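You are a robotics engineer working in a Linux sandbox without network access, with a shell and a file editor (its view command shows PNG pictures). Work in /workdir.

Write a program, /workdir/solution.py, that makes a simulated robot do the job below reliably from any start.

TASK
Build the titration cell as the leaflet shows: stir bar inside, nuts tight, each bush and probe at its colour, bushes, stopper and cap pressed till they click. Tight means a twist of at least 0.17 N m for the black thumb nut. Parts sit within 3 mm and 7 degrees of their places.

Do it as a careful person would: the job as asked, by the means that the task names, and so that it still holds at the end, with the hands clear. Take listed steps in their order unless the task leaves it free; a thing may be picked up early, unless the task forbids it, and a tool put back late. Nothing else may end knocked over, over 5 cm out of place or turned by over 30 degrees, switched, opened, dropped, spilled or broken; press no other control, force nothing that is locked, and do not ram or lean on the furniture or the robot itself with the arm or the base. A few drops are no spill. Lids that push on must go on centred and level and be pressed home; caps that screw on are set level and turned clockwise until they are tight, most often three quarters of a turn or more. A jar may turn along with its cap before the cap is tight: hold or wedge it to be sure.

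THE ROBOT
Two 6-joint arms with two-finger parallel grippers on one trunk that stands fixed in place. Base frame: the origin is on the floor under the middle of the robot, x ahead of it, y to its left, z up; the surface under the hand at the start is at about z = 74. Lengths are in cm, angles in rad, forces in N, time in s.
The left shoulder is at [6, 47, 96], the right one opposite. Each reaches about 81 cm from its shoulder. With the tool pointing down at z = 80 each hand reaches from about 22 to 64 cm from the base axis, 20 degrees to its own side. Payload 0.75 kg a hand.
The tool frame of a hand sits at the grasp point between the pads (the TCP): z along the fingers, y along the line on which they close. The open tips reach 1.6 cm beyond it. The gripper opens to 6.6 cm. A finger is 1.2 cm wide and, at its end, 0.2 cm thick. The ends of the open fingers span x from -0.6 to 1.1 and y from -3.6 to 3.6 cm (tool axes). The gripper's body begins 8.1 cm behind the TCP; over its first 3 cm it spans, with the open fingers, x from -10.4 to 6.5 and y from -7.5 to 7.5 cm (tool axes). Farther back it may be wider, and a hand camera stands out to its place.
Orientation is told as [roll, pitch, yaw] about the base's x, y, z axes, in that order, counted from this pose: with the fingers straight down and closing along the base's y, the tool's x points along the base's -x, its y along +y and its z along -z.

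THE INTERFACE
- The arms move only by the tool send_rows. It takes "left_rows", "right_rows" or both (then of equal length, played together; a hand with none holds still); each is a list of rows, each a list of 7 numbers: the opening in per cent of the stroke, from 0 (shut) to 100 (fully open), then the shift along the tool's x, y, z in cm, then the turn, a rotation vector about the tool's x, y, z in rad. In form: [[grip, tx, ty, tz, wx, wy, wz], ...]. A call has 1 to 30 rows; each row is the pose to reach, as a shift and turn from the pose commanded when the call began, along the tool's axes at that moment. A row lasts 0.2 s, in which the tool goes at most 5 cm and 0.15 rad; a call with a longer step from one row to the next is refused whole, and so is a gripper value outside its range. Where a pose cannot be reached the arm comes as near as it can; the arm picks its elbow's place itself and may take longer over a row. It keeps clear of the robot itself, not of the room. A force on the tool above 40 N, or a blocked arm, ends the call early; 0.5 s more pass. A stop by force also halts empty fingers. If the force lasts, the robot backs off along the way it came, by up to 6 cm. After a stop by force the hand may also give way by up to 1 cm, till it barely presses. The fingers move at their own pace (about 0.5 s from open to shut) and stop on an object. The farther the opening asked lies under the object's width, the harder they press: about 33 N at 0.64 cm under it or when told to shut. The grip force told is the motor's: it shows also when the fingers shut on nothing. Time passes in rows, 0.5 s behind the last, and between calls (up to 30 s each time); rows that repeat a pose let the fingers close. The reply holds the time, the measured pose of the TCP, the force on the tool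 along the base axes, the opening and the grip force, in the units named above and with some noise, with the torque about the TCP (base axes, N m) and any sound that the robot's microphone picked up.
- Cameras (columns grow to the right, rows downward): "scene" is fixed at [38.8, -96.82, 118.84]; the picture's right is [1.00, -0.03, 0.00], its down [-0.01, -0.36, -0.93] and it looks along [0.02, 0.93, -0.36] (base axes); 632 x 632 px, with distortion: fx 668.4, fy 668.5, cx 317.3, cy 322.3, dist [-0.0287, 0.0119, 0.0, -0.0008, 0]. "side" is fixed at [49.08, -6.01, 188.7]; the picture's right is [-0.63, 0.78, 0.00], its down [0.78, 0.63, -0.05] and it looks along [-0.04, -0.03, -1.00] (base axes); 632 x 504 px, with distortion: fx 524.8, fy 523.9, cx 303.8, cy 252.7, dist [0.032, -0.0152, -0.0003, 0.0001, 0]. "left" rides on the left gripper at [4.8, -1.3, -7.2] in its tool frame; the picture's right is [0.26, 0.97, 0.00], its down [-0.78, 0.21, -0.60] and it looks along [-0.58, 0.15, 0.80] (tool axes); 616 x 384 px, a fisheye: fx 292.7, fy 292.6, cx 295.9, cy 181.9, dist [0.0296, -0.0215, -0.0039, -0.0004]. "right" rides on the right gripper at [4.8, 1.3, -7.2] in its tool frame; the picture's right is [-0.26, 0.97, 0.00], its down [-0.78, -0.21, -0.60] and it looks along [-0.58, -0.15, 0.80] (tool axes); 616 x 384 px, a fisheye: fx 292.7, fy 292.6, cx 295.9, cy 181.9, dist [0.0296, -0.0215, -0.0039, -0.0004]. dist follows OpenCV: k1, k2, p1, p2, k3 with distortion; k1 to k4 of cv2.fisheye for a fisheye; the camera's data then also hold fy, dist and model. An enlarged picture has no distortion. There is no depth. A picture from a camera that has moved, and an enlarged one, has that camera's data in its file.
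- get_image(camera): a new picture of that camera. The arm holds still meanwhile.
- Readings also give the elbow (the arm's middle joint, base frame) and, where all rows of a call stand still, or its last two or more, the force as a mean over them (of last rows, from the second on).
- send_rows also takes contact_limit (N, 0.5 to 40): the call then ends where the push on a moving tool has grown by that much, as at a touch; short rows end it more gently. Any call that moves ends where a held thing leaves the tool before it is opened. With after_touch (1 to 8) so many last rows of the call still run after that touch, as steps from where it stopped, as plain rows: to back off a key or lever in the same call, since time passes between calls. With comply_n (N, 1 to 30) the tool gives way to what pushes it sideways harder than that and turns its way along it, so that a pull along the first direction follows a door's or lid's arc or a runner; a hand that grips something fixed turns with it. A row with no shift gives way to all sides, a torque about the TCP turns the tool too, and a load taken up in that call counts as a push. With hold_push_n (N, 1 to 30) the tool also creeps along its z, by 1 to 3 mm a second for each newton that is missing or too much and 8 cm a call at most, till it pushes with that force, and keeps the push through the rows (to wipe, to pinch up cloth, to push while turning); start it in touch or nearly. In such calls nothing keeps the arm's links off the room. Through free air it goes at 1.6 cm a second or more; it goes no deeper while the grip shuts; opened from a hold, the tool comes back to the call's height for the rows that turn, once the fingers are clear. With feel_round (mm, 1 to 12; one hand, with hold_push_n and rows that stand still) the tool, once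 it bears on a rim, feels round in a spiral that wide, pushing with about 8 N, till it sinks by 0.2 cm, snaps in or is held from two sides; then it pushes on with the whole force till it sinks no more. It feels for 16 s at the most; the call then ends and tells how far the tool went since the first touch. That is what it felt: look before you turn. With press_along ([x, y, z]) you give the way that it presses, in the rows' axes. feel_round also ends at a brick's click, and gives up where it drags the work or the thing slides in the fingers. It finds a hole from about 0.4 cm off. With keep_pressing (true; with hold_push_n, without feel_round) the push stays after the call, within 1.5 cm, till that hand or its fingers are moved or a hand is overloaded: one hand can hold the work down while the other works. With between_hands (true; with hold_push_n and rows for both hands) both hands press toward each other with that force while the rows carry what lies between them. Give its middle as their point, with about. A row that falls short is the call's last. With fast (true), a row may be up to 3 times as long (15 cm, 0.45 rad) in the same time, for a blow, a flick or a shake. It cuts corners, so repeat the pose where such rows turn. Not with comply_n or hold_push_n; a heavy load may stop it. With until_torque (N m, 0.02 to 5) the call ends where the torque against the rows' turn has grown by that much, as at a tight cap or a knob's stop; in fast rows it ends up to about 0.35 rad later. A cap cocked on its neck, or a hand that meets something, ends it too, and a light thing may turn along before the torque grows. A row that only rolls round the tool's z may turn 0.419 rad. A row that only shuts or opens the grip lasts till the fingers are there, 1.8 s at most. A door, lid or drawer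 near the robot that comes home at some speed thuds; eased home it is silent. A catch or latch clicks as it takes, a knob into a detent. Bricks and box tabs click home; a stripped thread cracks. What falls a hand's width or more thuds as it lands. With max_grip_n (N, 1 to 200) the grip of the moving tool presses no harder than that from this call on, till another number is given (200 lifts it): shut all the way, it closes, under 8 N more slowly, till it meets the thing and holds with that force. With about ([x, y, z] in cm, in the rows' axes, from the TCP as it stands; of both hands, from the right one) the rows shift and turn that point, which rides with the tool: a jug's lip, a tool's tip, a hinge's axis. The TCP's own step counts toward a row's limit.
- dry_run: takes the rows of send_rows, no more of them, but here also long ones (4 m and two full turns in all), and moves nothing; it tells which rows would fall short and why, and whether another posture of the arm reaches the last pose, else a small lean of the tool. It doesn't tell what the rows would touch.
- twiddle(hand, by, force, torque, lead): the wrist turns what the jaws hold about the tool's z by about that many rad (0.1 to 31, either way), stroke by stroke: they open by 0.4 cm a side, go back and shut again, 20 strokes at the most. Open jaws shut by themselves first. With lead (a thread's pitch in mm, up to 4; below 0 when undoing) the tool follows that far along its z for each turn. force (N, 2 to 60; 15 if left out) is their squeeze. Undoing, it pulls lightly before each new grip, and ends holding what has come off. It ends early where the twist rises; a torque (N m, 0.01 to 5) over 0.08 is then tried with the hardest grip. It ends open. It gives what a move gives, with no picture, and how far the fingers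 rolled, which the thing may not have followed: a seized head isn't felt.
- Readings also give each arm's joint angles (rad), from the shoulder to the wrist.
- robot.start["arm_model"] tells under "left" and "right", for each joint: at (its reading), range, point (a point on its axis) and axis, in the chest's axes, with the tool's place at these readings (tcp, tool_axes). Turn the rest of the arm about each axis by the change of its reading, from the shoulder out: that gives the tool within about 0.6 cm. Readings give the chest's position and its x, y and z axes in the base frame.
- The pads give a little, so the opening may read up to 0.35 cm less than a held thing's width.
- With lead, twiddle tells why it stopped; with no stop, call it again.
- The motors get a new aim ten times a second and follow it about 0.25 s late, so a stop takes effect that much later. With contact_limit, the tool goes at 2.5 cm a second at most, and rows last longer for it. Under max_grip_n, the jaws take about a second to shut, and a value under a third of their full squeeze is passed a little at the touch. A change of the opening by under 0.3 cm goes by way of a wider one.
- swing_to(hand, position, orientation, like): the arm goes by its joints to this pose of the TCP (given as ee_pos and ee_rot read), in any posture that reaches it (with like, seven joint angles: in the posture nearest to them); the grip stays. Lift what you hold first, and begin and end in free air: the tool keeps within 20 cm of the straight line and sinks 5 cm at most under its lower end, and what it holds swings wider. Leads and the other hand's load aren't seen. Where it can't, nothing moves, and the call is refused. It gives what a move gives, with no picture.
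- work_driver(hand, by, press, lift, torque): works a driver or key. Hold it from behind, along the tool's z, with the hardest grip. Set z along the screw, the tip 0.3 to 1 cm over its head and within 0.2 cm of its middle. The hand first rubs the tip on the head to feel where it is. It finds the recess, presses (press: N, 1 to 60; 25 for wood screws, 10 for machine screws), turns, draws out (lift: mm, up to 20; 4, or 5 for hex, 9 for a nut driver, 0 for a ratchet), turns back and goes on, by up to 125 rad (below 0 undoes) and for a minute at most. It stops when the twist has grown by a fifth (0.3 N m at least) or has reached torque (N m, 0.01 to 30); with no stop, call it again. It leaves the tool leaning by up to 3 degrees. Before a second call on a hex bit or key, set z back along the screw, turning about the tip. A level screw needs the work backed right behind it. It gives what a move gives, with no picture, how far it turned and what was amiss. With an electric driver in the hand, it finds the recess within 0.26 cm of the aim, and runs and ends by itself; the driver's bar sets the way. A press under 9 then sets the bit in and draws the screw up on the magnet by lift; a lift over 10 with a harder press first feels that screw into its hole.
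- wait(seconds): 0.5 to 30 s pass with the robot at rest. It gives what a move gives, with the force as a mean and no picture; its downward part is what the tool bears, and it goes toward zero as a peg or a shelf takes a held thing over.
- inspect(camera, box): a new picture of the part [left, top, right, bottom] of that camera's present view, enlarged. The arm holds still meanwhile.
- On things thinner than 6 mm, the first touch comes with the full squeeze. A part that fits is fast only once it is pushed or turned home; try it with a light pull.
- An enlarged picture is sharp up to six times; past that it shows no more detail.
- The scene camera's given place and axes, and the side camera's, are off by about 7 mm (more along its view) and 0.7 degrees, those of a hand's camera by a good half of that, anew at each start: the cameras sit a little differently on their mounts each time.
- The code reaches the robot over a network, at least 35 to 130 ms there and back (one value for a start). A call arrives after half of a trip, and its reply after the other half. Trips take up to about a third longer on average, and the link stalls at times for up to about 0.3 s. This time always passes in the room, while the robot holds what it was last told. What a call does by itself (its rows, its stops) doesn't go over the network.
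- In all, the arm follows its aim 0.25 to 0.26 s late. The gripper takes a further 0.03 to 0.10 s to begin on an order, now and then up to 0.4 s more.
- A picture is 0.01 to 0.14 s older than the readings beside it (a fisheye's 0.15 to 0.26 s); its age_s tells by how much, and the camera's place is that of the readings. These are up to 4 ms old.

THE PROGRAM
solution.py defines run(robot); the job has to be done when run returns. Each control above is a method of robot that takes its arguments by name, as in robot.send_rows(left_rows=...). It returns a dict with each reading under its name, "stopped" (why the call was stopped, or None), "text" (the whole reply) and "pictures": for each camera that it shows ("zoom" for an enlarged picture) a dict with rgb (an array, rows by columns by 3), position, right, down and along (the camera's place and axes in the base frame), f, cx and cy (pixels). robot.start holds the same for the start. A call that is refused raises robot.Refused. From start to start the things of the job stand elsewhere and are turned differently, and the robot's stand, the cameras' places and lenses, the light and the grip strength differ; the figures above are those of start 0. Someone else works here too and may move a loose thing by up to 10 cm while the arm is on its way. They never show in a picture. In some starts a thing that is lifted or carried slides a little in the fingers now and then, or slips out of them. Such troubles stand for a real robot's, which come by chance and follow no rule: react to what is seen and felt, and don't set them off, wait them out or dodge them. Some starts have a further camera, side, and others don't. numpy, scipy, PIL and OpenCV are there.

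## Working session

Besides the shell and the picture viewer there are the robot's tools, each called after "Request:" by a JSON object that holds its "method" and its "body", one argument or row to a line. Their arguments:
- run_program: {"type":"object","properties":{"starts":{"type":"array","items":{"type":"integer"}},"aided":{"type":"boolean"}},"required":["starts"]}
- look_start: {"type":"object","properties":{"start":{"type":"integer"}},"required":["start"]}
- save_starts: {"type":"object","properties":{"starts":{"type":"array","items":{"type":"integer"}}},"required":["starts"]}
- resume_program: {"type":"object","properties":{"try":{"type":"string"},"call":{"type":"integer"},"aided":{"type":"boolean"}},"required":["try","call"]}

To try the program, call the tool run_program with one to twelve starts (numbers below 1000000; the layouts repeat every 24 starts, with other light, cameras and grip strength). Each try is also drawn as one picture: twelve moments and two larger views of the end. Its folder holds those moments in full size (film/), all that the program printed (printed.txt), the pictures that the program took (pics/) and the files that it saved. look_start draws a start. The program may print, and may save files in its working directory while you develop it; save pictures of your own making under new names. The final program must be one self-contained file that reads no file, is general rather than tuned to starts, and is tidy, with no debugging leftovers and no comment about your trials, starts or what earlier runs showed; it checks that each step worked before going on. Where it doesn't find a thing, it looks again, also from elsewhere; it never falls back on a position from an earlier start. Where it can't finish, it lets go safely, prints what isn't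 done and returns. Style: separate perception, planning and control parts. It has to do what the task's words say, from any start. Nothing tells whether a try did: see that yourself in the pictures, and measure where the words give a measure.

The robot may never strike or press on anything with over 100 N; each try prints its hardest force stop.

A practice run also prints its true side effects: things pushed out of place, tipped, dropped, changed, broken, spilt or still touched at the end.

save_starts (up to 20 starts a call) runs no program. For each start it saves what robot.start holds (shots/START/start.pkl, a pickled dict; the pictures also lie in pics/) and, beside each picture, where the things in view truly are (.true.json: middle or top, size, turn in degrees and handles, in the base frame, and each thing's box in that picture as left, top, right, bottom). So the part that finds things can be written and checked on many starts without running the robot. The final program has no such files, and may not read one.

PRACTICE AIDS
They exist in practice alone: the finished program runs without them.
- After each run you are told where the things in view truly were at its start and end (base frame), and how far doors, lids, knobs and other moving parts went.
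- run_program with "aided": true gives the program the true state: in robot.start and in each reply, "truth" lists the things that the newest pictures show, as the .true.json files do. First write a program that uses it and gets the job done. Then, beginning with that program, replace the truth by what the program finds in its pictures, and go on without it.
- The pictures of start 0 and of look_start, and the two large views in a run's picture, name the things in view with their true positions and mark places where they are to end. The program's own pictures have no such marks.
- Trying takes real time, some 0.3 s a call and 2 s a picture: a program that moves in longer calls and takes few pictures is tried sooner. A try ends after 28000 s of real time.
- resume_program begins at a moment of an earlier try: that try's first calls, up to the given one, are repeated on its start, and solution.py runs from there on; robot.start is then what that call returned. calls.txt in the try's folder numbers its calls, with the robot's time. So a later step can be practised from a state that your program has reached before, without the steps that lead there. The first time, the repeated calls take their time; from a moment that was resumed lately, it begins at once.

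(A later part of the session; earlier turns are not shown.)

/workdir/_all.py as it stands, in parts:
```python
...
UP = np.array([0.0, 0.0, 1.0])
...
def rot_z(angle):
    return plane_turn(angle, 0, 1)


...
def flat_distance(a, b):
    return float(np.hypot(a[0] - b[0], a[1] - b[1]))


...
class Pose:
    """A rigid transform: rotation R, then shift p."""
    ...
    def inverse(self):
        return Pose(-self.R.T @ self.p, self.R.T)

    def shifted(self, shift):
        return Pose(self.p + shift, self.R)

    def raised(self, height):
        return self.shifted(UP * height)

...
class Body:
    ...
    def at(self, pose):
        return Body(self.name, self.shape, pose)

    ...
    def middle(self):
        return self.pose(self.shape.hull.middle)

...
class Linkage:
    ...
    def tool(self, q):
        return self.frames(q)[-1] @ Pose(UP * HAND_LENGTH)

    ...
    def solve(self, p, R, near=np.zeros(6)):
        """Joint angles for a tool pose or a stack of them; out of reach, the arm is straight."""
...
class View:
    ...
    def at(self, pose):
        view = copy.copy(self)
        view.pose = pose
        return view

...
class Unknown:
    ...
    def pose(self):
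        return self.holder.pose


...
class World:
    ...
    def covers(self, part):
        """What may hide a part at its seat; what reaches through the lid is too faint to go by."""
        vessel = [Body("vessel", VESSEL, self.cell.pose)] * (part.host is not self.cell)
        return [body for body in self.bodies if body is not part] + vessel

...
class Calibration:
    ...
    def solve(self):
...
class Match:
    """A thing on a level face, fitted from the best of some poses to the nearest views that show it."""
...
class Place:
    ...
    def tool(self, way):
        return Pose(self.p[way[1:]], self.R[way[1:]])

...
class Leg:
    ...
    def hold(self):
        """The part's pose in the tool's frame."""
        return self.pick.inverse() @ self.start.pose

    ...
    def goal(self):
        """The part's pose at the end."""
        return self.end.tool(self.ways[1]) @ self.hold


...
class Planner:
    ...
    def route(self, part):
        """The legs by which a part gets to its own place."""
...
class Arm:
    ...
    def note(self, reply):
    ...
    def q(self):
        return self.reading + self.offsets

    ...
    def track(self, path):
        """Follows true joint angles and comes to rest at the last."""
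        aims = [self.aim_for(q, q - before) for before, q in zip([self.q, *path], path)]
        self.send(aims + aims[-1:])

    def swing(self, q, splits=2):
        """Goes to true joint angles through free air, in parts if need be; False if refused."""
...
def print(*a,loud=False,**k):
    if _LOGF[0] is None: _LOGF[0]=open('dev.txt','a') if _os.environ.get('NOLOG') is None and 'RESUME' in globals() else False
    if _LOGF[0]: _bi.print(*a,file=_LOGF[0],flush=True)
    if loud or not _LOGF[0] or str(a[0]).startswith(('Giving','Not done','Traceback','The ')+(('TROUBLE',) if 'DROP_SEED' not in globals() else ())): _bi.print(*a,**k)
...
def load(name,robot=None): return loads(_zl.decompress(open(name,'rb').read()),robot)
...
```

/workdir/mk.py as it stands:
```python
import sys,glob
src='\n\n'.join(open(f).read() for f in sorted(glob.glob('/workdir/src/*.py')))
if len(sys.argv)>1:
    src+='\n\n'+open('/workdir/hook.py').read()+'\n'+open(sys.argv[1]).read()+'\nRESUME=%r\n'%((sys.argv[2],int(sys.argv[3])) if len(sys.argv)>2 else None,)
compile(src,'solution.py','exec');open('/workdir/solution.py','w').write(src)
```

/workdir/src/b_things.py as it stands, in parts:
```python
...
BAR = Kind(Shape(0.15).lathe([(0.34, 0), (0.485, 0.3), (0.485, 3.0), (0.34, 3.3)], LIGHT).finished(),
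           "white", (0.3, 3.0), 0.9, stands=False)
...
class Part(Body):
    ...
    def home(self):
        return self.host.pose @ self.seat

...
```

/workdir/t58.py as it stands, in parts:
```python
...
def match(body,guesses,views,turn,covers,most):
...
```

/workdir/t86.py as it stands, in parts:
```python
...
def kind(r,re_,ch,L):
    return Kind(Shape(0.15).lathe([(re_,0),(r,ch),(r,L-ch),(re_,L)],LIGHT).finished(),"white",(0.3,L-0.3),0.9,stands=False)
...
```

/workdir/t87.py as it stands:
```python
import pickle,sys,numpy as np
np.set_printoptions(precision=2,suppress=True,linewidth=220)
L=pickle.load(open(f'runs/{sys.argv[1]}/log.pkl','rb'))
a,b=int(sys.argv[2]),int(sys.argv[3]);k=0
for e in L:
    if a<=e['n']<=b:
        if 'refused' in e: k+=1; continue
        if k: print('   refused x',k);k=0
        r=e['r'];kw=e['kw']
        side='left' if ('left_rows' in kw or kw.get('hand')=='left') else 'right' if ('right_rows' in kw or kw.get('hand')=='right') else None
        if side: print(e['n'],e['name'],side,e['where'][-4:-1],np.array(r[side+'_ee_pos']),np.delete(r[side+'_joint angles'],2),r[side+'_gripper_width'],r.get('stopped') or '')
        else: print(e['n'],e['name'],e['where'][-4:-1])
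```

```bash
cd /workdir && export OMP_NUM_THREADS=1 && cat > t88.py <<'E'
from dev import *
job=load(sys.argv[1]);part,place=job.sought
rest=part.kind.rests[sys.argv[3]]
x,y=eval(sys.argv[2]);part.pose=Pose([x,y,74],rot_z(np.radians(float(sys.argv[4]))))@rest.shifted(-rest(part.kind.mark)*[1,1,0])
for l in job.planner.route(part):
    k=l.arm.linkage;a=l.pick;b=l.goal@l.hold.inverse()
    print(l.arm.side,l.cost,'pick',k.solve(a.p,a.R),'goal',b.p,k.solve(b.p+UP*3.5,b.R),k.solve(b.p,b.R))
E
python3 t88.py runs/035_start29/find_0183.bin "[48.1,21.4]" lying -42;  python3 t87.py 035_start34 1010 1030
```

```text
left 11.101053119688022 pick [-0.46  0.63  2.1   0.47 -0.45 -0.25] goal [58.37  0.38 83.64] [-0.73  0.88  1.02  0.    0.4  -0.  ] [-0.73  0.94  1.04  0.    0.33  0.  ]
1010 send_rows right ['settle', 'track', 'send'] [ 36.39 -37.9   75.58] [-0.09  0.46  2.49 -1.38 -0.64  0.23] 3.95 
1011 send_rows right ['grasp', 'shut', 'send'] [ 36.35 -37.89  75.54] [-0.09  0.46  2.49 -1.39 -0.64  0.23] 2.04 
1012 send_rows right ['glide', 'track', 'send'] [ 36.24 -37.94  79.02] [-0.09  0.3   2.51 -1.57 -0.63  0.46] 2.04 
1013 send_rows right ['cross', 'track', 'send'] [ 36.86 -37.8   96.56] [-0.09 -0.25  2.34 -2.28 -0.91  1.43] 2.04 
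   refused x 2
1014 swing_to right ['swing', '<genexpr>', 'swing'] [ 54.43 -36.86 105.7 ] [ 0.05 -0.03  2.06 -1.47 -0.39  1.46] 2.04 
   refused x 7
1015 swing_to left ['travel', 'cross', 'swing'] [ 28.87  42.35 102.74] [ 0.27 -0.44  2.11 -0.08  1.43 -0.07] 6.61 
1016 send_rows left ['cross', 'track', 'send'] [ 28.97  42.24 102.93] [ 0.26 -0.45  2.11 -0.07  1.42 -0.09] 6.61 
   refused x 9
1017 wait ['install', 'persist', 'take_stock']
1018 swing_to left ['travel', 'cross', 'swing'] [35.08  8.7  99.21] [ 0.91  0.01  2.06  0.2   0.18 -0.32] 6.61 
1019 send_rows left ['cross', 'track', 'send'] [35.18  8.7  99.16] [ 0.91  0.01  2.06  0.2   0.17 -0.32] 6.61 
   refused x 9
1020 swing_to left ['travel', 'cross', 'swing'] [ 28.88  42.37 102.75] [ 0.27 -0.45  2.12 -0.08  1.42 -0.08] 6.61 
1021 send_rows left ['cross', 'track', 'send'] [ 28.82  42.24 102.96] [ 0.26 -0.45  2.11 -0.07  1.43 -0.08] 6.61 
   refused x 9
1022 wait ['install', 'persist', 'take_stock']
1023 swing_to left ['travel', 'cross', 'swing'] [35.08  8.65 99.22] [ 0.91  0.01  2.06  0.17  0.18 -0.29] 6.61 
1024 send_rows left ['cross', 'track', 'send'] [35.05  8.65 99.07] [ 0.91  0.01  2.06  0.19  0.17 -0.31] 6.61 
   refused x 9
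1025 swing_to left ['travel', 'cross', 'swing'] [ 28.82  42.31 102.76] [ 0.27 -0.45  2.12 -0.08  1.43 -0.07] 6.61 
1026 send_rows left ['cross', 'track', 'send'] [ 28.92  42.3  102.82] [ 0.27 -0.45  2.11 -0.08  1.42 -0.08] 6.61 
   refused x 9
1027 wait ['install', 'persist', 'take_stock']
1028 swing_to left ['travel', 'cross', 'swing'] [35.09  8.7  99.23] [ 0.91  0.01  2.06  0.2   0.18 -0.32] 6.61 
1029 send_rows left ['cross', 'track', 'send'] [35.13  8.77 99.13] [ 0.91  0.01  2.07  0.18  0.17 -0.3 ] 6.61 
   refused x 9
1030 swing_to left ['travel', 'cross', 'swing'] [ 28.83  42.4  102.65] [ 0.26 -0.44  2.12 -0.07  1.43 -0.08] 6.61 
```

```bash
cd /workdir && export OMP_NUM_THREADS=1 && cat x/flex.py; grep -n "" runs/035_start29/calls.txt | sed -n '195,206p'; wc -l runs/035_start29/calls.txt
```

```text
def main(job):
    arm=job.arms[0]
    def show(tag): print(tag,arm.reading.round(3).tolist(),arm.aim.round(3).tolist(),loud=True)
    def flex():
        for _ in range(2):
            if arm.is_stretched:
                try: arm.flex()
                except Trouble as t: print(t,loud=True)
                show('flexed')
    q0=arm.q.copy();goal=np.array([-0.905, 0.292, 1.423, -0.023, 0.887, 0.043])
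    show('start');flex()
    for k,(roll,pitch) in enumerate(((0,2.0),(0,1.4),(0.6,1.4),(-1.0,1.0),(0.2,0.5))):
        q=q0.copy();q[1]=0.85;q[2]=ELBOW_STRAIGHT+0.001;q[3]=roll;q[4]=pitch
        try:
            arm.swing(q);show('straight')
            arm.send([arm.aim+[0,0,0,0,-0.3,0],arm.aim+[0,-0.2,0.4,0,-0.7,0],arm.aim+[0,-0.4,0.8,0,-0.9,0]])
        except Trouble as t: print(t,loud=True)
        show('stuck?');flex()
195:195 255.6 s send_rows
196:196 257.3 s send_rows
197:197 259.0 s send_rows
198:198 260.8 s send_rows
199:199 262.7 s send_rows
200:200 265.2 s swing_to
201:201 266.2 s send_rows
202:202 271.0 s wait
203:203 273.3 s swing_to
204:204 274.3 s send_rows
205:205 279.4 s swing_to
206:206 280.6 s send_rows
809 runs/035_start29/calls.txt
```

```bash
cd /workdir && export OMP_NUM_THREADS=1 && cat > x/refuse.py <<'E'
STATE='/workdir/runs/035_start29/find_0183.bin'
def main(job):
    job.views=None
    arm=job.arms[0]
    for a in job.arms: a.note(job.robot.start)
    arm.opening=0.0
    def show(tag): print(tag,arm.reading.round(2).tolist(),arm.tool.p.round(1),arm.width,loud=True)
    show('start');q0=arm.q.copy()
    print('resync',arm.swing(q0,0),loud=True)
    goal=np.array([-0.73,0.88,1.02,0,0.4,0]);t=arm.linkage.tool(goal).raised(14);goal=arm.linkage.solve(t.p,t.R,goal);print(goal,loud=True)
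    for name,d in (('waist',[-0.1,0,0,0,0,0]),('roll',[0,0,0,-0.3,0,0.3]),('pitch',[0,0,0,0,0.2,0]),('1/8',(goal-q0)/8),('1/4',(goal-q0)/4),('1/2',(goal-q0)/2),('all',goal-q0)):
        ok=arm.swing(q0+d,0);show(f'{name} {ok} {arm.linkage.tool(q0+d).p.round(1)}')
        if ok: print('back',arm.swing(q0,0),loud=True)
        else: print(job.robot.log[-1],loud=True)
    arm.track(list(np.linspace(arm.q,goal,12)[1:]));show('rows');print(job.robot.log[-1]['r']['text'][:600],loud=True)
    print('resync',arm.swing(goal,0),loud=True);show('end')
    arm.track(list(np.linspace(arm.q,q0,12)[1:]));show('rows back')
    print('resync',arm.swing(q0,0),loud=True);show('end')
E
python3 mk.py x/refuse.py 035_start29 199
```

```text
(no output)
```

Request:
{"method": "resume_program", "body": {
  "try": "035_start29",
  "call": 199,
  "aided": true
}}

```text
start 29: the program ran to its end; ended at 284 s after 17 calls; force stops 0; side effects: tc bar is still touched; picture: runs/036_start29/film.png
truly, at the start (base frame, cm): long stir bar middle [48.4, 20.8, 74.5], turned -42.0 degrees; cell lid middle [68.1, 23.8, 75.5], turned 7.0 degrees; blue electrode middle [63.1, -26.7, 79.8], turned -65.0 degrees; yellow temperature probe middle [57.5, -26.5, 79.4], turned -65.0 degrees; red dosing tip middle [59.6, -31.0, 79.6], turned -65.0 degrees; green gas frit middle [61.0, -22.1, 79.4], turned -65.0 degrees; orange drying tube middle [65.2, -31.2, 81.3], turned -65.0 degrees; black thumb nut middle [40.3, 23.4, 74.7], turned -102.0 degrees; black thumb nut middle [38.2, 12.8, 74.7], turned -110.0 degrees; blue port bush middle [47.7, 26.0, 75.1], turned -63.0 degrees; yellow port bush middle [55.2, 18.4, 75.1], turned -30.0 degrees; red port bush middle [50.2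, -13.8, 75.1], turned -111.0 degrees; green port bush middle [49.5, -36.7, 75.1], turned 104.0 degrees; orange port bush middle [42.2, -1.7, 75.1], turned 16.0 degrees; orange drying tube cap middle [37.3, -18.8, 74.6], turned 158.0 degrees; purple stopper middle [45.9, -5.9, 75.5], turned -53.0 degrees
truly, at the end (base frame, cm): long stir bar middle [48.8, 20.8, 102.7], turned -44.0 degrees; cell lid middle [68.1, 23.8, 75.5], turned 7.0 degrees; blue electrode middle [63.1, -26.7, 79.8], turned -65.0 degrees; yellow temperature probe middle [57.5, -26.5, 79.4], turned -65.0 degrees; red dosing tip middle [59.6, -31.0, 79.6], turned -65.0 degrees; green gas frit middle [61.0, -22.1, 79.4], turned -65.0 degrees; orange drying tube middle [65.2, -31.2, 81.3], turned -65.0 degrees; black thumb nut middle [40.3, 23.4, 74.7], turned -102.0 degrees; black thumb nut middle [38.2, 12.8, 74.7], turned -110.0 degrees; blue port bush middle [47.7, 26.0, 75.1], turned -63.0 degrees; yellow port bush middle [55.2, 18.4, 75.1], turned -30.0 degrees; red port bush middle [50.2, -13.8, 75.1], turned -111.0 degrees; green port bush middle [49.5, -36.7, 75.1], turned 104.0 degrees; orange port bush middle [42.2, -1.7, 75.1], turned 16.0 degrees; orange drying tube cap middle [37.3, -18.8, 74.6], turned 158.0 degrees; purple stopper middle [45.9, -5.9, 75.5], turned -53.0 degrees
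start [-0.47, 0.01, 1.85, 2.68, -0.56, -2.44] [ 48.1  21.4 103.9] 0.84
resync True
[-0.73  0.78  0.73 -0.    0.79  0.  ]
waist True [ 45.3  17.4 103.9] [-0.57, 0.01, 1.86, 2.67, -0.55, -2.44] [ 45.4  17.4 103.9] 0.84
back True
roll True [ 47.4  19.  105.6] [-0.47, 0.01, 1.85, 2.39, -0.56, -2.15] [ 47.6  19.2 105.6] 0.84
back True
pitch True [ 51.   21.8 106.5] [-0.47, 0.01, 1.85, 2.69, -0.36, -2.45] [ 51.2  21.9 106.7] 0.84
back True
1/8 True [ 52.3  16.7 108.6] [-0.5, 0.11, 1.71, 2.34, -0.4, -2.12] [ 52.4  16.8 108.7] 0.84
back True
1/4 True [ 56.3  14.  112.6] [-0.54, 0.2, 1.57, 2.03, -0.23, -1.84] [ 56.4  14.1 112.7] 0.84
back True
1/2 False [ 62.6  12.1 115. ] [-0.47, 0.01, 1.86, 2.67, -0.56, -2.43] [ 47.9  21.4 103.7] 0.84
{'n': 210, 'name': 'swing_to', 'refused': 'it found no way there; nothing moved'}
all False [ 58.3   0.2 101.5] [-0.47, 0.01, 1.86, 2.67, -0.56, -2.43] [ 47.9  21.4 103.7] 0.84
{'n': 210, 'name': 'swing_to', 'refused': 'it found no way there; nothing moved'}
rows [-0.75, 0.78, 0.74, 0.01, 0.74, 0.06] [ 58.2   0.1 101.5] 0.84
time: 277.8
left_ee_pos: [57.78, -1.03, 101.84]
left_ee_rot: [0.096, -0.874, -0.864]
left_ft_force: [-12.1, 11.4, -2.2]
left_wrist_torque: [-0.13, -0.25, 0.03]
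left_gripper_width: 0.84
left_gripper_force: 31.2
left_joint angles: [0.75, 0.778, 0.0, 0.745, -0.014, 0.742, -0.063]
left_elbow: [24.82, 29.67, 113.4]
right_ee_pos: [40.63, -16.99, 99.3]
right_ee_rot: [-0.113, -0.92, 0.894]
right_ft_force: [2.2, 2.0, -1.0]
right_wrist_torque: [-0.02, 0.04, 0.02]
right_gripper_width: 6.63
right_gripper_force: 0.1
right_joint angles: [0.693, -0.068, 0.0, 2.162, 0.365, 0.133, -0.485]
right_elbow: [9.09, -
resync True
end [-0.75, 0.78, 0.74, 0.01, 0.75, 0.07] [ 58.2   0.1 101.5] 0.84
rows back [-0.47, 0.01, 1.86, 2.67, -0.57, -2.43] [ 47.9  21.6 103.6] 0.84
resync True
end [-0.47, 0.01, 1.85, 2.69, -0.55, -2.45] [ 48.3  21.5 104. ] 0.84
end 214 t=170 03:39:12
```

```bash
cd /workdir && grep -h "TEXT" runs/0[23]*/dev.txt | cut -c1-330 | head -8; grep -c TEXT runs/03[25]*/dev.txt | grep -v ":0"; python3 lg.py 035_start44 | grep -o "| rtn.*" | head -c 2500
```

```text
  TEXT 450 ["right hand out of reach, approached as far as the arm can: row 6 (row 6: the arm can't take that pose from this posture; short by 1.3 cm and 0.017 rad)"]
  TEXT 153 ["left hand out of reach, approached as far as the arm can: row 5 (row 5: the arm can't take that pose from this posture; short by 1.7 cm and 0.035 rad)"]
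  TEXT 885 ["right hand out of reach, approached as far as the arm can: row 7 (row 7: the arm can't take that pose from this posture; short by 1.6 cm and 0.035 rad)"]
  TEXT 7 ['left hand out of reach, approached as far as the arm can: row 6 (row 6: the arm is stretched; short by 1.1 cm and 0.035 rad)']
  TEXT 289 ['left hand out of reach, approached as far as the arm can: row 3 (row 3: the arm would meet the other arm; short by 0.5 cm and 0.0 rad)']
  TEXT 323 ['left hand out of reach, approached as far as the arm can: row 3 (row 3: the arm would meet the other arm; short by 0.4 cm and 0.0 rad)']
runs/035_start43/dev.txt:2
| rtn L10+R28 DROP right thumb nut k 1 @ 547 from [38. 24. 80.] w 0.04 to [([38.3, 24.1, 74.7], 0), ([54.4, 2.8, 86.3], 0)] !! dropped finding right thumb nut [38.14 24.18] match right thumb nut 1.01@38.1,24.3,74.7 0.58@38.2,24.3,74.8 0.41@37.5,24.3,75.2 | rtn L10+R28 | rtn R28 at z0.60 T0 [601] | ob R42 DROP orange bush k 1 @ 613 from [44. 9. 81.] w 0.02 to [([44.3, 9.0, 75.1], 0)] !! dropped finding orange bush [44.13 9.34] match orange bush 1.09@44.1,9.3,75.1 0.67@44.4,9.1,75.1 0.45@44.1,9.4,75.0 | ob R42 S [658] | bb R35 DROP blue bush k 1 @ 670 from [34. 12. 81.] w 0.0 to [([34.2, 11.5, 75.1], 0)] !! dropped finding blue bush [34.12 11.85] match blue bush 1.06@34.1,11.7,75.1 0.74@34.3,11.4,75.1 0.59@34.3,11.8,75.0 | bb R35 S [718] | gb R42 S [741] | yb L48 S [770] | rb R20 DROP red bush k 1 @ 782 from [40. -9. 81.] w 0.0 to [([40.3, -9.2, 75.1], 0)] !! dropped finding red bush [40.41 -8.96] match red bush 1.06@40.3,-9.0,75.1 0.65@40.5,-8.8,75.1 0.48@40.2,-9.1,75.0 | rb R20 S [815] | s R42 R! R! R! S [843] | op R35 DROP orange probe k 2 @ 854 from [ 59. -32. 98.] w 0.0 to [([58.9, -32.6, 81.3], 0)] !! dropped finding orange probe [ 59.29 -32.35] match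 orange probe 0.82@59.2,-32.1,81.3 | op R35 [891] | bp R35 DROP blue probe k 3 @ 904 from [ 56. -4. 101.] w 0.0 to [([56.2, -5.0, 85.2], 0)] !! dropped finding blue probe [56.09 -4.37] [921] | gp R28 [956] | yp R28 [988] | rp R28 s56:0.65 !! the red probe is not where it was finding red probe [ 53.68 -31.32] match red probe 0.83@53.6,-31.3,79.6 | rp R28 | rp R28 DROP red probe k 1 @ 1017 from [ 54. -32. 90.] w 0.0 to [([53.3, -31.7, 79.6], 0)] !! dropped finding red probe [ 53.82 -31.47] match red probe 0.88@53.6,-31.3,79.6 | rp R28 [1054] | c R42 DROP cap k 3 @ 1068 from [54. -2. 97.] w 0.0 to [([53.7, 0.9, 86.1], 90)] !! dropped finding cap [53.81 -1.48] match cap 0.74@53.7,1.4,86.1 | c L48 s63:0.00 !! the cap is not where it was finding cap [53.71 1.38] match cap 0.66@53.7,1.1,86.1 finding cap [56. 17.32] finding cap [38. -7.68] match cap 0.49@53.9,1.4,86.1 finding cap [41. 17.32] finding cap [ 58. -31.68] finding cap [ 41. -31.68] | c L42+L20+L36 | c L20 s65:0.00 !! the cap is not where it was finding cap [44.26 25.62] match cap 1.07@47.9,24.4,74.6 0.86@48.0,24.3,74.6 0.57@47.7,24.4,75.1 | c L54+L42 R! | c L42 R! snap, pop@1227 S g69:0.68 [1233] end 1236 t=1973 02:56:31
```

```bash
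cd /workdir && grep -n "thumb nut\|nut\b" runs/035_start44/printed.txt | head; grep -n "^\[\|leg\|  at \|DROP\|FAILED" runs/035_start44/dev.txt | sed -n '1,60p' | cut -c1-200
```

```text
4:DROP left thumb nut k 2 @ 492 from [41. 17. 92.] w 0.0 to [([38.2, 24.2, 74.7], 0), ([41.1, 16.3, 74.7], 0)]
5:DROP right thumb nut k 1 @ 547 from [38. 24. 80.] w 0.04 to [([38.3, 24.1, 74.7], 0), ([54.4, 2.8, 86.3], 0)]
18:[59] t=142 cpu=32 survey
19:leg stir bar [('left', 20, np.float64(2.6)), ('right', 28, np.float64(5.4))]
22:DROP stir bar k 1 @ 69 from [42.  1. 80.] w 0.0 to [([42.6, 0.7, 74.5], 0)]
27:leg stir bar [('left', 20, np.float64(2.5)), ('right', 28, np.float64(5.5))]
30:leg stir bar [('right', 28, np.float64(5.5))]
35:leg stir bar [('right', 28, np.float64(8.5))]
40:leg stir bar [('left', 20, np.float64(2.7)), ('right', 28, np.float64(5.4))]
45:leg stir bar [('right', 0, np.float64(3.7)), ('right', 28, np.float64(5.6))]
57:leg stir bar [('right', 28, np.float64(11.5))]
69:leg stir bar [('left', 20, np.float64(5.7)), ('right', 28, np.float64(5.5))]
80:leg stir bar [('right', 0, np.float64(6.7)), ('right', 28, np.float64(5.6))]
90:FAILED stir bar the stir bar is nowhere to be seen [([34.0, 2.1, 74.5], 0)]
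91:leg lid [('left', 48, np.float64(3.4))]
94:DROP lid k 1 @ 441 from [61. 19. 81.] w 0.03 to [([60.9, 18.6, 75.5], 0)]
98:leg lid [('left', 48, np.float64(3.4))]
107:  at [-0.04  0.05  0.01  0.   -0.  ] True 0
108:[481] t=821 cpu=137 lid
109:leg left thumb nut [('left', 42, np.float64(2.7))]
113:DROP left thumb nut k 2 @ 492 from [41. 17. 92.] w 0.0 to [([38.2, 24.2, 74.7], 0), ([41.1, 16.3, 74.7], 0)]
117:leg left thumb nut [('left', 42, np.float64(2.8))]
127:  at [-0.01 -0.02  0.6   0.   -0.  ] True 0
128:[534] t=906 cpu=148 left thumb nut
129:leg right thumb nut [('left', 10, np.float64(2.6)), ('right', 28, np.float64(2.3))]
132:DROP right thumb nut k 1 @ 547 from [38. 24. 80.] w 0.04 to [([38.3, 24.1, 74.7], 0), ([54.4, 2.8, 86.3], 0)]
136:leg right thumb nut [('left', 10, np.float64(2.6)), ('right', 28, np.float64(2.3))]
139:leg right thumb nut [('right', 28, np.float64(2.3))]
147:  at [-0.01  0.01  0.6   0.   -0.  ] True 0
148:[601] t=994 cpu=156 right thumb nut
149:leg orange bush [('right', 42, np.float64(2.5))]
152:DROP orange bush k 1 @ 613 from [44.  9. 81.] w 0.02 to [([44.3, 9.0, 75.1], 0)]
156:leg orange bush [('right', 42, np.float64(2.5))]
165:  at [-0.01 -0.    0.   -0.    0.  ] True 0
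166:[658] t=1085 cpu=167 orange bush
167:leg blue bush [('right', 35, np.float64(2.9))]
170:DROP blue bush k 1 @ 670 from [34. 12. 81.] w 0.0 to [([34.2, 11.5, 75.1], 0)]
174:leg blue bush [('right', 35, np.float64(2.8))]
183:  at [-0.01 -0.01 -0.01 -0.    0.01] True 0
184:[718] t=1184 cpu=178 blue bush
185:leg green bush [('right', 42, np.float64(2.9))]
194:  at [ 0.    0.01 -0.01  0.01  0.01] True 0
195:[741] t=1227 cpu=186 green bush
196:leg yellow bush [('left', 48, np.float64(5.5))]
205:  at [-0.02  0.01  0.    0.    0.  ] True 0
206:[770] t=1271 cpu=190 yellow bush
207:leg red bush [('right', 20, np.float64(2.4))]
210:DROP red bush k 1 @ 782 from [40. -9. 81.] w 0.0 to [([40.3, -9.2, 75.1], 0)]
214:leg red bush [('right', 20, np.float64(2.4))]
223:  at [-0.02 -0.01 -0.01 -0.    0.01] True 0
224:[815] t=1339 cpu=197 red bush
225:leg stopper [('right', 42, np.float64(2.8))]
238:  at [-0.02  0.01  0.03 -0.    0.  ] True 0
239:[843] t=1394 cpu=204 stopper
240:leg orange probe [('right', 35, np.float64(2.6))]
243:DROP orange probe k 2 @ 854 from [ 59. -32.  98.] w 0.0 to [([58.9, -32.6, 81.3], 0)]
247:leg orange probe [('right', 35, np.float64(2.6))]
257:  at [-0.02  0.04 -0.03 -0.   -0.  ] True 0
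258:[891] t=1478 cpu=218 orange probe
259:leg blue probe [('right', 35, np.float64(2.7))]
262:DROP blue probe k 3 @ 904 from [ 56.  -4. 101.] w 0.0 to [([56.2, -5.0, 85.2], 0)]
266:  at [ 0.17 -0.09 -0.01 -0.01 -0.02] True 0
```

```bash
cd /workdir && python3 lg.py 035_start32 | grep -o "| rb.*" | head -c 1800; echo; python3 lg.py 035_start43 | grep -o "| rb.*" | head -c 1500; echo; grep "DROP\|FAILED" runs/035_start43/printed.txt
```

```text
| rb R20 DROP red bush k 3 @ 489 from [ 46. -11. 93.] w 0.01 to [([45.3, -12.0, 85.2], 0)] !! dropped finding red bush [ 45.63 -11.46] match red bush 0.51@45.0,-11.5,86.0 finding red bush [ 33.18 -12.58] match red bush 0.56@45.1,-11.6,86.0 0.49@45.5,-11.5,86.1 0.46@44.5,-11.8,86.1 finding red bush [51.18 12.42] finding red bush [36.18 12.42] finding red bush [ 53.18 -36.58] finding red bush [ 36.18 -36.58] | rb R20+L20+R20 s31:0.38 !! the red bush is not where it was finding red bush [ 45.06 -11.56] match red bush 0.41@45.0,-11.5,86.0 finding red bush [ 33.18 -12.58] match red bush 0.47@45.0,-11.6,86.0 0.38@45.5,-11.5,86.1 finding red bush [51.18 12.42] finding red bush [36.18 12.42] finding red bush [ 53.18 -36.58] finding red bush [ 36.18 -36.58] | rb R0+R20+R20 s32:0.33 !! the red bush is not where it was finding red bush [ 45.04 -11.57] at z-0.00 T-1 at z0.13 T-1 STOP 663 send_rows stopped in row 2 (right hand): F 40 N (the reading !! stopped in row 2 (right hand): F 40 N  at z0.13 T-1 at z0.13 T-1 STOP 690 send_rows stopped in row 3 (right hand): F 40 N (the reading !! stopped in row 3 (right hand): F 40 N  at z0.13 T-1 STOP 702 send_rows stopped in row 2 (right hand): F 40 N (the reading !! stopped in row 2 (right hand): F 40 N  at z0.14 T-1 STOP 724 send_rows stopped in row 1 (right hand): F 40 N (the reading !! stopped in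 row 1 (right hand): F 40 N  at z0.13 T-1 STOP 736 send_rows stopped in row 2 (right hand): F 40 N (the reading !! stopped in row 2 (right hand): F 40 N  at z0.08 T-1 at z-0.02 T-1 STOP 763 send_rows stopped in row 3 (right hand): F 40 N (the reading !! stopped in row 3 (right hand): F 40 N  at z0.05 T-1 STOP 776 send_rows stopped in row 2 (right hand): F 40 N (the reading !! stopped in row 2 (right hand): F 40 N  FAILED red bush stopped in row 
| rb R20 DROP red bush k 3 @ 647 from [ 46. -12. 93.] w 0.0 to [([45.2, -12.0, 85.2], 0)] !! dropped finding red bush [ 45.58 -11.86] match red bush 0.51@45.0,-11.9,86.0 finding red bush [ 33.23 -12.92] match red bush 0.52@45.0,-12.0,86.0 0.42@44.4,-12.2,86.1 0.38@44.9,-12.0,86.1 finding red bush [51.23 12.08] finding red bush [36.23 12.08] finding red bush [ 53.23 -36.92] finding red bush [ 36.23 -36.92] | rb R20+L20+R20 s26:0.31 !! the red bush is not where it was finding red bush [ 45.01 -11.96] finding red bush [ 33.23 -12.92] match red bush 0.45@44.7,-12.0,86.0 0.35@45.5,-11.9,86.1 finding red bush [51.23 12.08] finding red bush [36.23 12.08] finding red bush [ 53.23 -36.92] finding red bush [ 36.23 -36.92] | rb R0+L28+R20 s27:0.32 !! the red bush is not where it was finding red bush [ 44.67 -11.99] finding red bush [ 33.23 -12.92] match red bush 0.36@45.0,-12.0,86.0 finding red bush [51.23 12.08] finding red bush [36.23 12.08] finding red bush [ 36.23 -36.92] finding red bush [ 53.23 -36.92] !! the red bush is nowhere to be seen finding red bush [ 44.67 -11.99] finding red bush [ 33.23 -12.92] finding red bush [51.23 12.08] finding red bush [36.23 12.08] finding red bush [ 36.23 -36.92] finding red bush [ 53.23 -36.92] !! the red bush is nowhere to be seen FAILED red bush the red bush is nowhere to be seen [([45.2, -12.0, 85.2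], 0)] | s R20 DROP stopper k 4 @ 916 from [ 48. -10. 92.] w 0.01 to [([50.1, -8.3, 85.8], 90)] !! dropped finding stopper [48.39 -9.98] finding s
DROP lid k 3 @ 117 from [58. 16. 93.] w 0.0 to [([57.2, 15.9, 75.5], 0)]
DROP left thumb nut k 2 @ 172 from [34. -2. 92.] w 0.03 to [([35.4, 11.2, 74.7], 0), ([34.2, -2.2, 74.7], 0)]
DROP orange bush k 1 @ 261 from [40.  7. 82.] w 0.0 to [([39.9, 6.3, 75.1], 0)]
DROP yellow bush k 1 @ 379 from [45. 11. 81.] w 0.02 to [([50.5, 1.1, 74.9], 90)]
FAILED yellow bush the yellow bush is nowhere to be seen [([50.5, 1.1, 74.9], 90)]
DROP red bush k 3 @ 647 from [ 46. -12.  93.] w 0.0 to [([45.2, -12.0, 85.2], 0)]
FAILED red bush the red bush is nowhere to be seen [([45.2, -12.0, 85.2], 0)]
DROP stopper k 4 @ 916 from [ 48. -10.  92.] w 0.01 to [([50.1, -8.3, 85.8], 90)]
FAILED stopper the stopper is nowhere to be seen [([50.1, -8.3, 85.8], 90)]
```

```bash
cd /workdir && python3 t87.py 035_start32 640 692; grep -n "STOP 663" -B22 runs/035_start32/dev.txt | cut -c1-220
```

```text
640 send_rows right ['settle', 'track', 'send'] [ 44.4  -10.16  86.98] [ 1.09  0.8   1.83 -2.06  1.35 -0.41] 2.7 
641 send_rows right ['settle', 'track', 'send'] [ 44.36 -10.17  87.03] [ 1.09  0.81  1.83 -2.07  1.37 -0.41] 2.75 
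642 send_rows right ['settle', 'track', 'send'] [ 44.33 -10.18  87.04] [ 1.09  0.81  1.83 -2.08  1.38 -0.4 ] 2.78 
643 send_rows right ['settle', 'track', 'send'] [ 44.35 -10.16  87.02] [ 1.09  0.81  1.83 -2.07  1.38 -0.4 ] 2.74 
644 send_rows right ['settle', 'track', 'send'] [ 44.33 -10.17  87.04] [ 1.09  0.82  1.83 -2.08  1.38 -0.4 ] 2.8 
645 send_rows right ['grasp', 'shut', 'send'] [ 44.25 -10.03  87.06] [ 1.1   0.82  1.83 -2.08  1.39 -0.41] 1.75 
646 send_rows right ['push_home', 'press', 'send'] [ 44.23 -10.1   87.08] [ 1.09  0.81  1.84 -2.08  1.38 -0.41] 1.75 
647 send_rows right ['push_home', 'press', 'send'] [ 44.24 -10.12  87.07] [ 1.09  0.81  1.84 -2.08  1.37 -0.41] 1.75 
648 send_rows right ['push_home', 'press', 'send'] [ 44.08 -10.26  87.08] [ 1.1   0.81  1.84 -2.08  1.39 -0.41] 1.7 
649 send_rows right ['push_home', 'press', 'send'] [ 44.13 -10.25  87.05] [ 1.1   0.81  1.84 -2.08  1.38 -0.41] 1.7 
650 send_rows right ['push_home', 'press', 'send'] [ 44.19 -10.02  87.07] [ 1.09  0.81  1.84 -2.09  1.37 -0.39] 1.7 
651 send_rows right ['push_home', 'press', 'send'] [ 44.18 -10.1   87.06] [ 1.1   0.81  1.84 -2.08  1.37 -0.4 ] 1.7 
652 send_rows right ['release', 'press', 'send'] [ 44.17 -10.09  87.06] [ 1.1   0.81  1.84 -2.08  1.37 -0.41] 1.7 
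653 send_rows right ['release', 'open_to', 'send'] [ 44.18 -10.29  86.94] [ 1.09  0.81  1.85 -2.08  1.37 -0.39] 2.79 
654 send_rows right ['glide', 'track', 'send'] [ 44.14 -10.34  88.47] [ 1.1   0.74  1.87 -2.06  1.33 -0.46] 2.8 
655 inspect ['gauge', 'look_at_seat', 'zoom']
656 inspect ['gauge', 'look_at_seat', 'zoom']
657 send_rows right ['secure', 'open_to', 'send'] [ 44.13 -10.36  88.49] [ 1.1   0.74  1.87 -2.06  1.33 -0.46] 2.8 
658 send_rows right ['glide', 'track', 'send'] [ 44.33 -10.33  87.1 ] [ 1.11  0.83  1.76 -1.96  1.41 -0.47] 2.6 
659 send_rows right ['settle', 'track', 'send'] [ 44.44 -10.21  87.06] [ 1.11  0.82  1.76 -1.94  1.37 -0.5 ] 2.64 
660 send_rows right ['settle', 'track', 'send'] [ 44.39 -10.24  87.13] [ 1.11  0.83  1.76 -1.96  1.4  -0.47] 2.68 
661 send_rows right ['settle', 'track', 'send'] [ 44.44 -10.22  87.09] [ 1.11  0.82  1.77 -1.96  1.38 -0.48] 2.67 
662 send_rows right ['settle', 'track', 'send'] [ 44.43 -10.17  87.13] [ 1.11  0.83  1.77 -1.97  1.39 -0.48] 2.66 
663 send_rows right ['settle', 'track', 'send'] [ 44.4  -10.15  87.14] [ 1.11  0.83  1.77 -1.97  1.4  -0.48] 2.95 stopped in row 2 (right hand): the force on the tool passed its limit at 40 N (the readings are from after the stop); the commanded pose is now the measured one
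664 wait ['install', 'persist', 'take_stock']
665 send_rows right ['cross', 'track', 'send'] [ 44.27 -10.24  92.4 ] [ 1.11  0.68  1.82 -1.95  1.35 -0.59] 2.76 
666 swing_to right ['travel', 'cross', 'swing'] [ 44.06 -10.41  89.42] [ 1.11  0.72  1.83 -1.94  1.31 -0.63] 2.76 
667 send_rows right ['cross', 'track', 'send'] [ 44.18 -10.32  87.81] [ 1.11  0.79  1.8  -1.96  1.36 -0.53] 2.76 
668 inspect ['gauge', 'look_at_seat', 'zoom']
669 inspect ['gauge', 'look_at_seat', 'zoom']
670 send_rows right ['secure', 'open_to', 'send'] [ 44.21 -10.29  87.83] [ 1.11  0.79  1.8  -1.96  1.36 -0.53] 2.76 
671 send_rows right ['glide', 'track', 'send'] [ 44.18 -10.13  87.  ] [ 1.11  0.83  1.78 -1.99  1.4  -0.46] 2.6 
672 send_rows right ['settle', 'track', 'send'] [ 44.23 -10.14  86.97] [ 1.11  0.82  1.78 -1.97  1.37 -0.48] 2.6 
673 send_rows right ['settle', 'track', 'send'] [ 44.2  -10.12  87.01] [ 1.11  0.83  1.78 -1.98  1.39 -0.47] 2.62 
674 send_rows right ['settle', 'track', 'send'] [44.3  -9.98 86.98] [ 1.11  0.81  1.78 -1.97  1.36 -0.48] 2.58 
675 send_rows right ['settle', 'track', 'send'] [44.21 -9.97 87.05] [ 1.11  0.83  1.78 -1.99  1.4  -0.46] 2.66 
676 send_rows right ['settle', 'track', 'send'] [44.26 -9.98 87.01] [ 1.11  0.82  1.78 -1.97  1.38 -0.48] 2.64 
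677 send_rows right ['grasp', 'shut', 'send'] [44.28 -9.92 87.05] [ 1.11  0.82  1.77 -1.97  1.37 -0.49] 1.74 
678 send_rows right ['push_home', 'press', 'send'] [44.27 -9.93 87.04] [ 1.11  0.82  1.78 -1.99  1.38 -0.47] 1.72 
679 send_rows right ['push_home', 'press', 'send'] [44.26 -9.95 87.04] [ 1.11  0.82  1.78 -1.99  1.38 -0.47] 1.72 
680 send_rows right ['push_home', 'press', 'send'] [ 44.15 -10.07  87.09] [ 1.11  0.83  1.78 -1.99  1.39 -0.47] 1.72 
681 send_rows right ['push_home', 'press', 'send'] [ 44.19 -10.07  87.04] [ 1.11  0.82  1.78 -1.98  1.39 -0.46] 1.73 
682 send_rows right ['push_home', 'press', 'send'] [44.28 -9.99 87.  ] [ 1.11  0.82  1.78 -1.99  1.38 -0.45] 1.73 
683 send_rows right ['push_home', 'press', 'send'] [ 44.28 -10.01  87.01] [ 1.11  0.82  1.78 -1.99  1.38 -0.46] 1.73 
684 send_rows right ['release', 'press', 'send'] [ 44.27 -10.    87.01] [ 1.11  0.82  1.78 -1.99  1.38 -0.46] 1.73 
685 send_rows right ['release', 'open_to', 'send'] [ 44.27 -10.16  86.99] [ 1.11  0.82  1.78 -1.98  1.38 -0.45] 2.69 
686 send_rows right ['glide', 'track', 'send'] [ 44.21 -10.32  87.89] [ 1.11  0.77  1.81 -1.97  1.33 -0.54] 2.83 
687 inspect ['gauge', 'look_at_seat', 'zoom']
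688 inspect ['gauge', 'look_at_seat', 'zoom']
689 send_rows right ['secure', 'open_to', 'send'] [ 44.2  -10.36  87.92] [ 1.11  0.77  1.82 -1.97  1.33 -0.54] 2.83 
690 send_rows right ['glide', 'track', 'send'] [ 44.17 -10.42  87.03] [ 1.12  0.84  1.75 -1.94  1.42 -0.46] 2.91 stopped in row 3 (right hand): the force on the tool passed its limit at 40 N (the readings are from after the stop); the commanded pose is now the measured one
691 wait ['install', 'persist', 'take_stock']
692 send_rows right ['cross', 'track', 'send'] [ 44.1  -10.41  92.45] [ 1.12  0.69  1.8  -1.92  1.37 -0.58] 2.83 
164-    match red bush 0.41@45.0,-11.5,86.0
165-  finding red bush [ 33.18 -12.58]
166-    match red bush 0.47@45.0,-11.6,86.0 0.38@45.5,-11.5,86.1
167-  finding red bush [51.18 12.42]
168-  finding red bush [36.18 12.42]
169-  finding red bush [ 53.18 -36.58]
170-  finding red bush [ 36.18 -36.58]
171-leg red bush [('right', 0, np.float64(4.7)), ('right', 20, np.float64(2.5)), ('right', 20, np.float64(4.0))]
172-  spot#32 red bush 0.33
173-TROUBLE the red bush is not where it was
174-  finding red bush [ 45.04 -11.57]
175-  gauge#33 red bush [0.89 0.89 0.88 0.91]
176-  at [ 0.2   0.06 -0.    0.   -0.01] True -1
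177-   grip 1.75 [-1.019  0.326 -0.002  0.008 -0.026 -0.015]
178-  enter h 0.02 [-0.15 -0.28 -0.03  0.05 -0.  ] F [ 6.3  7.  12.2] T [ 0.26 -0.36 -0.2 ] w 1.75
179-  enter h 0.00 [-0.14 -0.27 -0.18 -0.35 -0.  ] F [ 5.7  6.4 15.7] T [ 0.17 -0.53  0.04] w 1.75
180-  enter h 0.02 [-0.01 -0.11  0.04  0.34  0.  ] F [ 8.3 11.9 10. ] T [0.22 0.14 0.15] w 1.7
181-  enter h -0.01 [-0.04 -0.13 -0.05 -0.1  -0.  ] F [ 1.4  2.7 17.3] T [ 0.18 -0.44  0.03] w 1.7
182-  enter h 0.01 [-0.11 -0.4  -0.82 -0.13 -0.  ] F [-3.5 -7.9 13.3] T [ 0.07 -0.27 -0.26] w 1.7
183-  enter h -0.00 [-0.09 -0.31 -0.5  -0.27 -0.  ] F [ 5.2  7.3 15. ] T [ 0.19 -0.44  0.1 ] w 1.7
184-  gauge#34 red bush [0.86 0.9  0.86 0.93]
185-  at [-0.02 -0.03  0.13 -0.01  0.01] True -1
186:  STOP 663 send_rows stopped in row 2 (right hand): the force on the tool passed its limit at 40 N (the reading
```

```bash
cd /workdir && export OMP_NUM_THREADS=1 && cat > t89.py <<'E'
# in-seat shares against the truth of the drops
from dev import *
import re,ast
def drops(run):
    out=[]
    for l in open(f'runs/{run}/dev.txt'):
        m=re.match(r'DROP (.*?) k \d @ (\d+) .* to (.*)',l)
        if m: out.append((m[1],int(m[2]),ast.literal_eval(m[3])))
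    return out
if __name__=='__main__':
  for d in sorted(glob.glob('runs/03[45]*')):
    run=d[5:]
    if not os.path.exists(d+'/dev.txt'): continue
    for name,n,T in drops(run):
        fs=[f for f in sorted(glob.glob(d+'/find_*.bin')) if n<int(f[-8:-4])<n+22]
        if not fs or not T or max(t[0][2] for t in T)<80: continue
        job=load(fs[0]);part,place=job.sought
        if part.kind is BAR or not part.host.pose or flat_distance(place,part.home.p)>6: continue
        seated=[part.home.raised(h) for h in {0.0,part.kind.thread/2,part.kind.thread}]
        m=Match(part,seated,job.views,0.0,job.world.covers(part))
        print(fs[0][5:],name,T,'home',part.at(part.home).middle.round(1),'share %.2f d %.2f'%(m.share,flat_distance(m.body.pose.p,part.home.p)),flush=True)
E
python3 t89.py
```

```text
035_start26/find_0410.bin green bush [([50.3, -3.1, 85.2], 0)] home [50.5 -3.4 85.1] share 0.80 d 0.24
035_start26/find_0527.bin yellow bush [([54.3, -8.0, 85.6], 30)] home [54.2 -8.4 85.1] share 0.67 d 0.64
035_start28/find_0473.bin red bush [([50.3, -7.0, 85.2], 0)] home [49.7 -7.2 85.1] share 0.82 d 0.12
035_start29/find_0530.bin red bush [([55.4, -2.2, 85.6], 30)] home [55.3 -1.2 85.2] share 0.49 d 0.57
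035_start32/find_0501.bin red bush [([45.3, -12.0, 85.2], 0)] home [ 45.5 -11.5  85.1] share 0.79 d 0.03
035_start32/find_0910.bin blue probe [([51.2, -10.1, 85.2], 0)] home [51.5 -9.5 85.2] share 0.91 d 0.11
035_start34/find_0863.bin green probe [([45.2, -8.1, 84.8], 0)] home [46.2 -8.7 84.8] share 0.87 d 0.11
035_start39/find_0128.bin lid [([47.9, 10.0, 85.5], 0)] home [48.1  9.7 85.5] share 0.95 d 0.11
035_start39/find_0432.bin stopper [([45.9, 15.5, 85.8], 90)] home [48.   9.7 87.1] share 0.27 d 0.65
035_start39/find_0703.bin blue probe [([51.2, 10.0, 85.2], 0)] home [51.3  9.7 85.2] share 0.90 d 0.20
035_start43/find_0659.bin red bush [([45.2, -12.0, 85.2], 0)] home [ 45.6 -11.8  85.1] share 0.77 d 0.08
035_start43/find_0928.bin stopper [([50.1, -8.3, 85.8], 90)] home [48.2 -9.8 87.1] share 0.28 d 1.43
035_start44/find_0916.bin blue probe [([56.2, -5.0, 85.2], 0)] home [56.2 -4.6 85.2] share 0.90 d 0.18
035_start44/find_1082.bin cap [([53.7, 0.9, 86.1], 90)] home [53.9 -1.5 90.3] share 0.26 d 1.56
035_start45/find_0397.bin yellow bush [([48.9, -3.2, 85.2], 0)] home [48.6 -3.3 85.1] share 0.81 d 0.13
035_start47/find_0320.bin orange bush [([43.8, 3.4, 85.7], 66)] home [44.   3.4 85.1] share 0.39 d 0.17
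```

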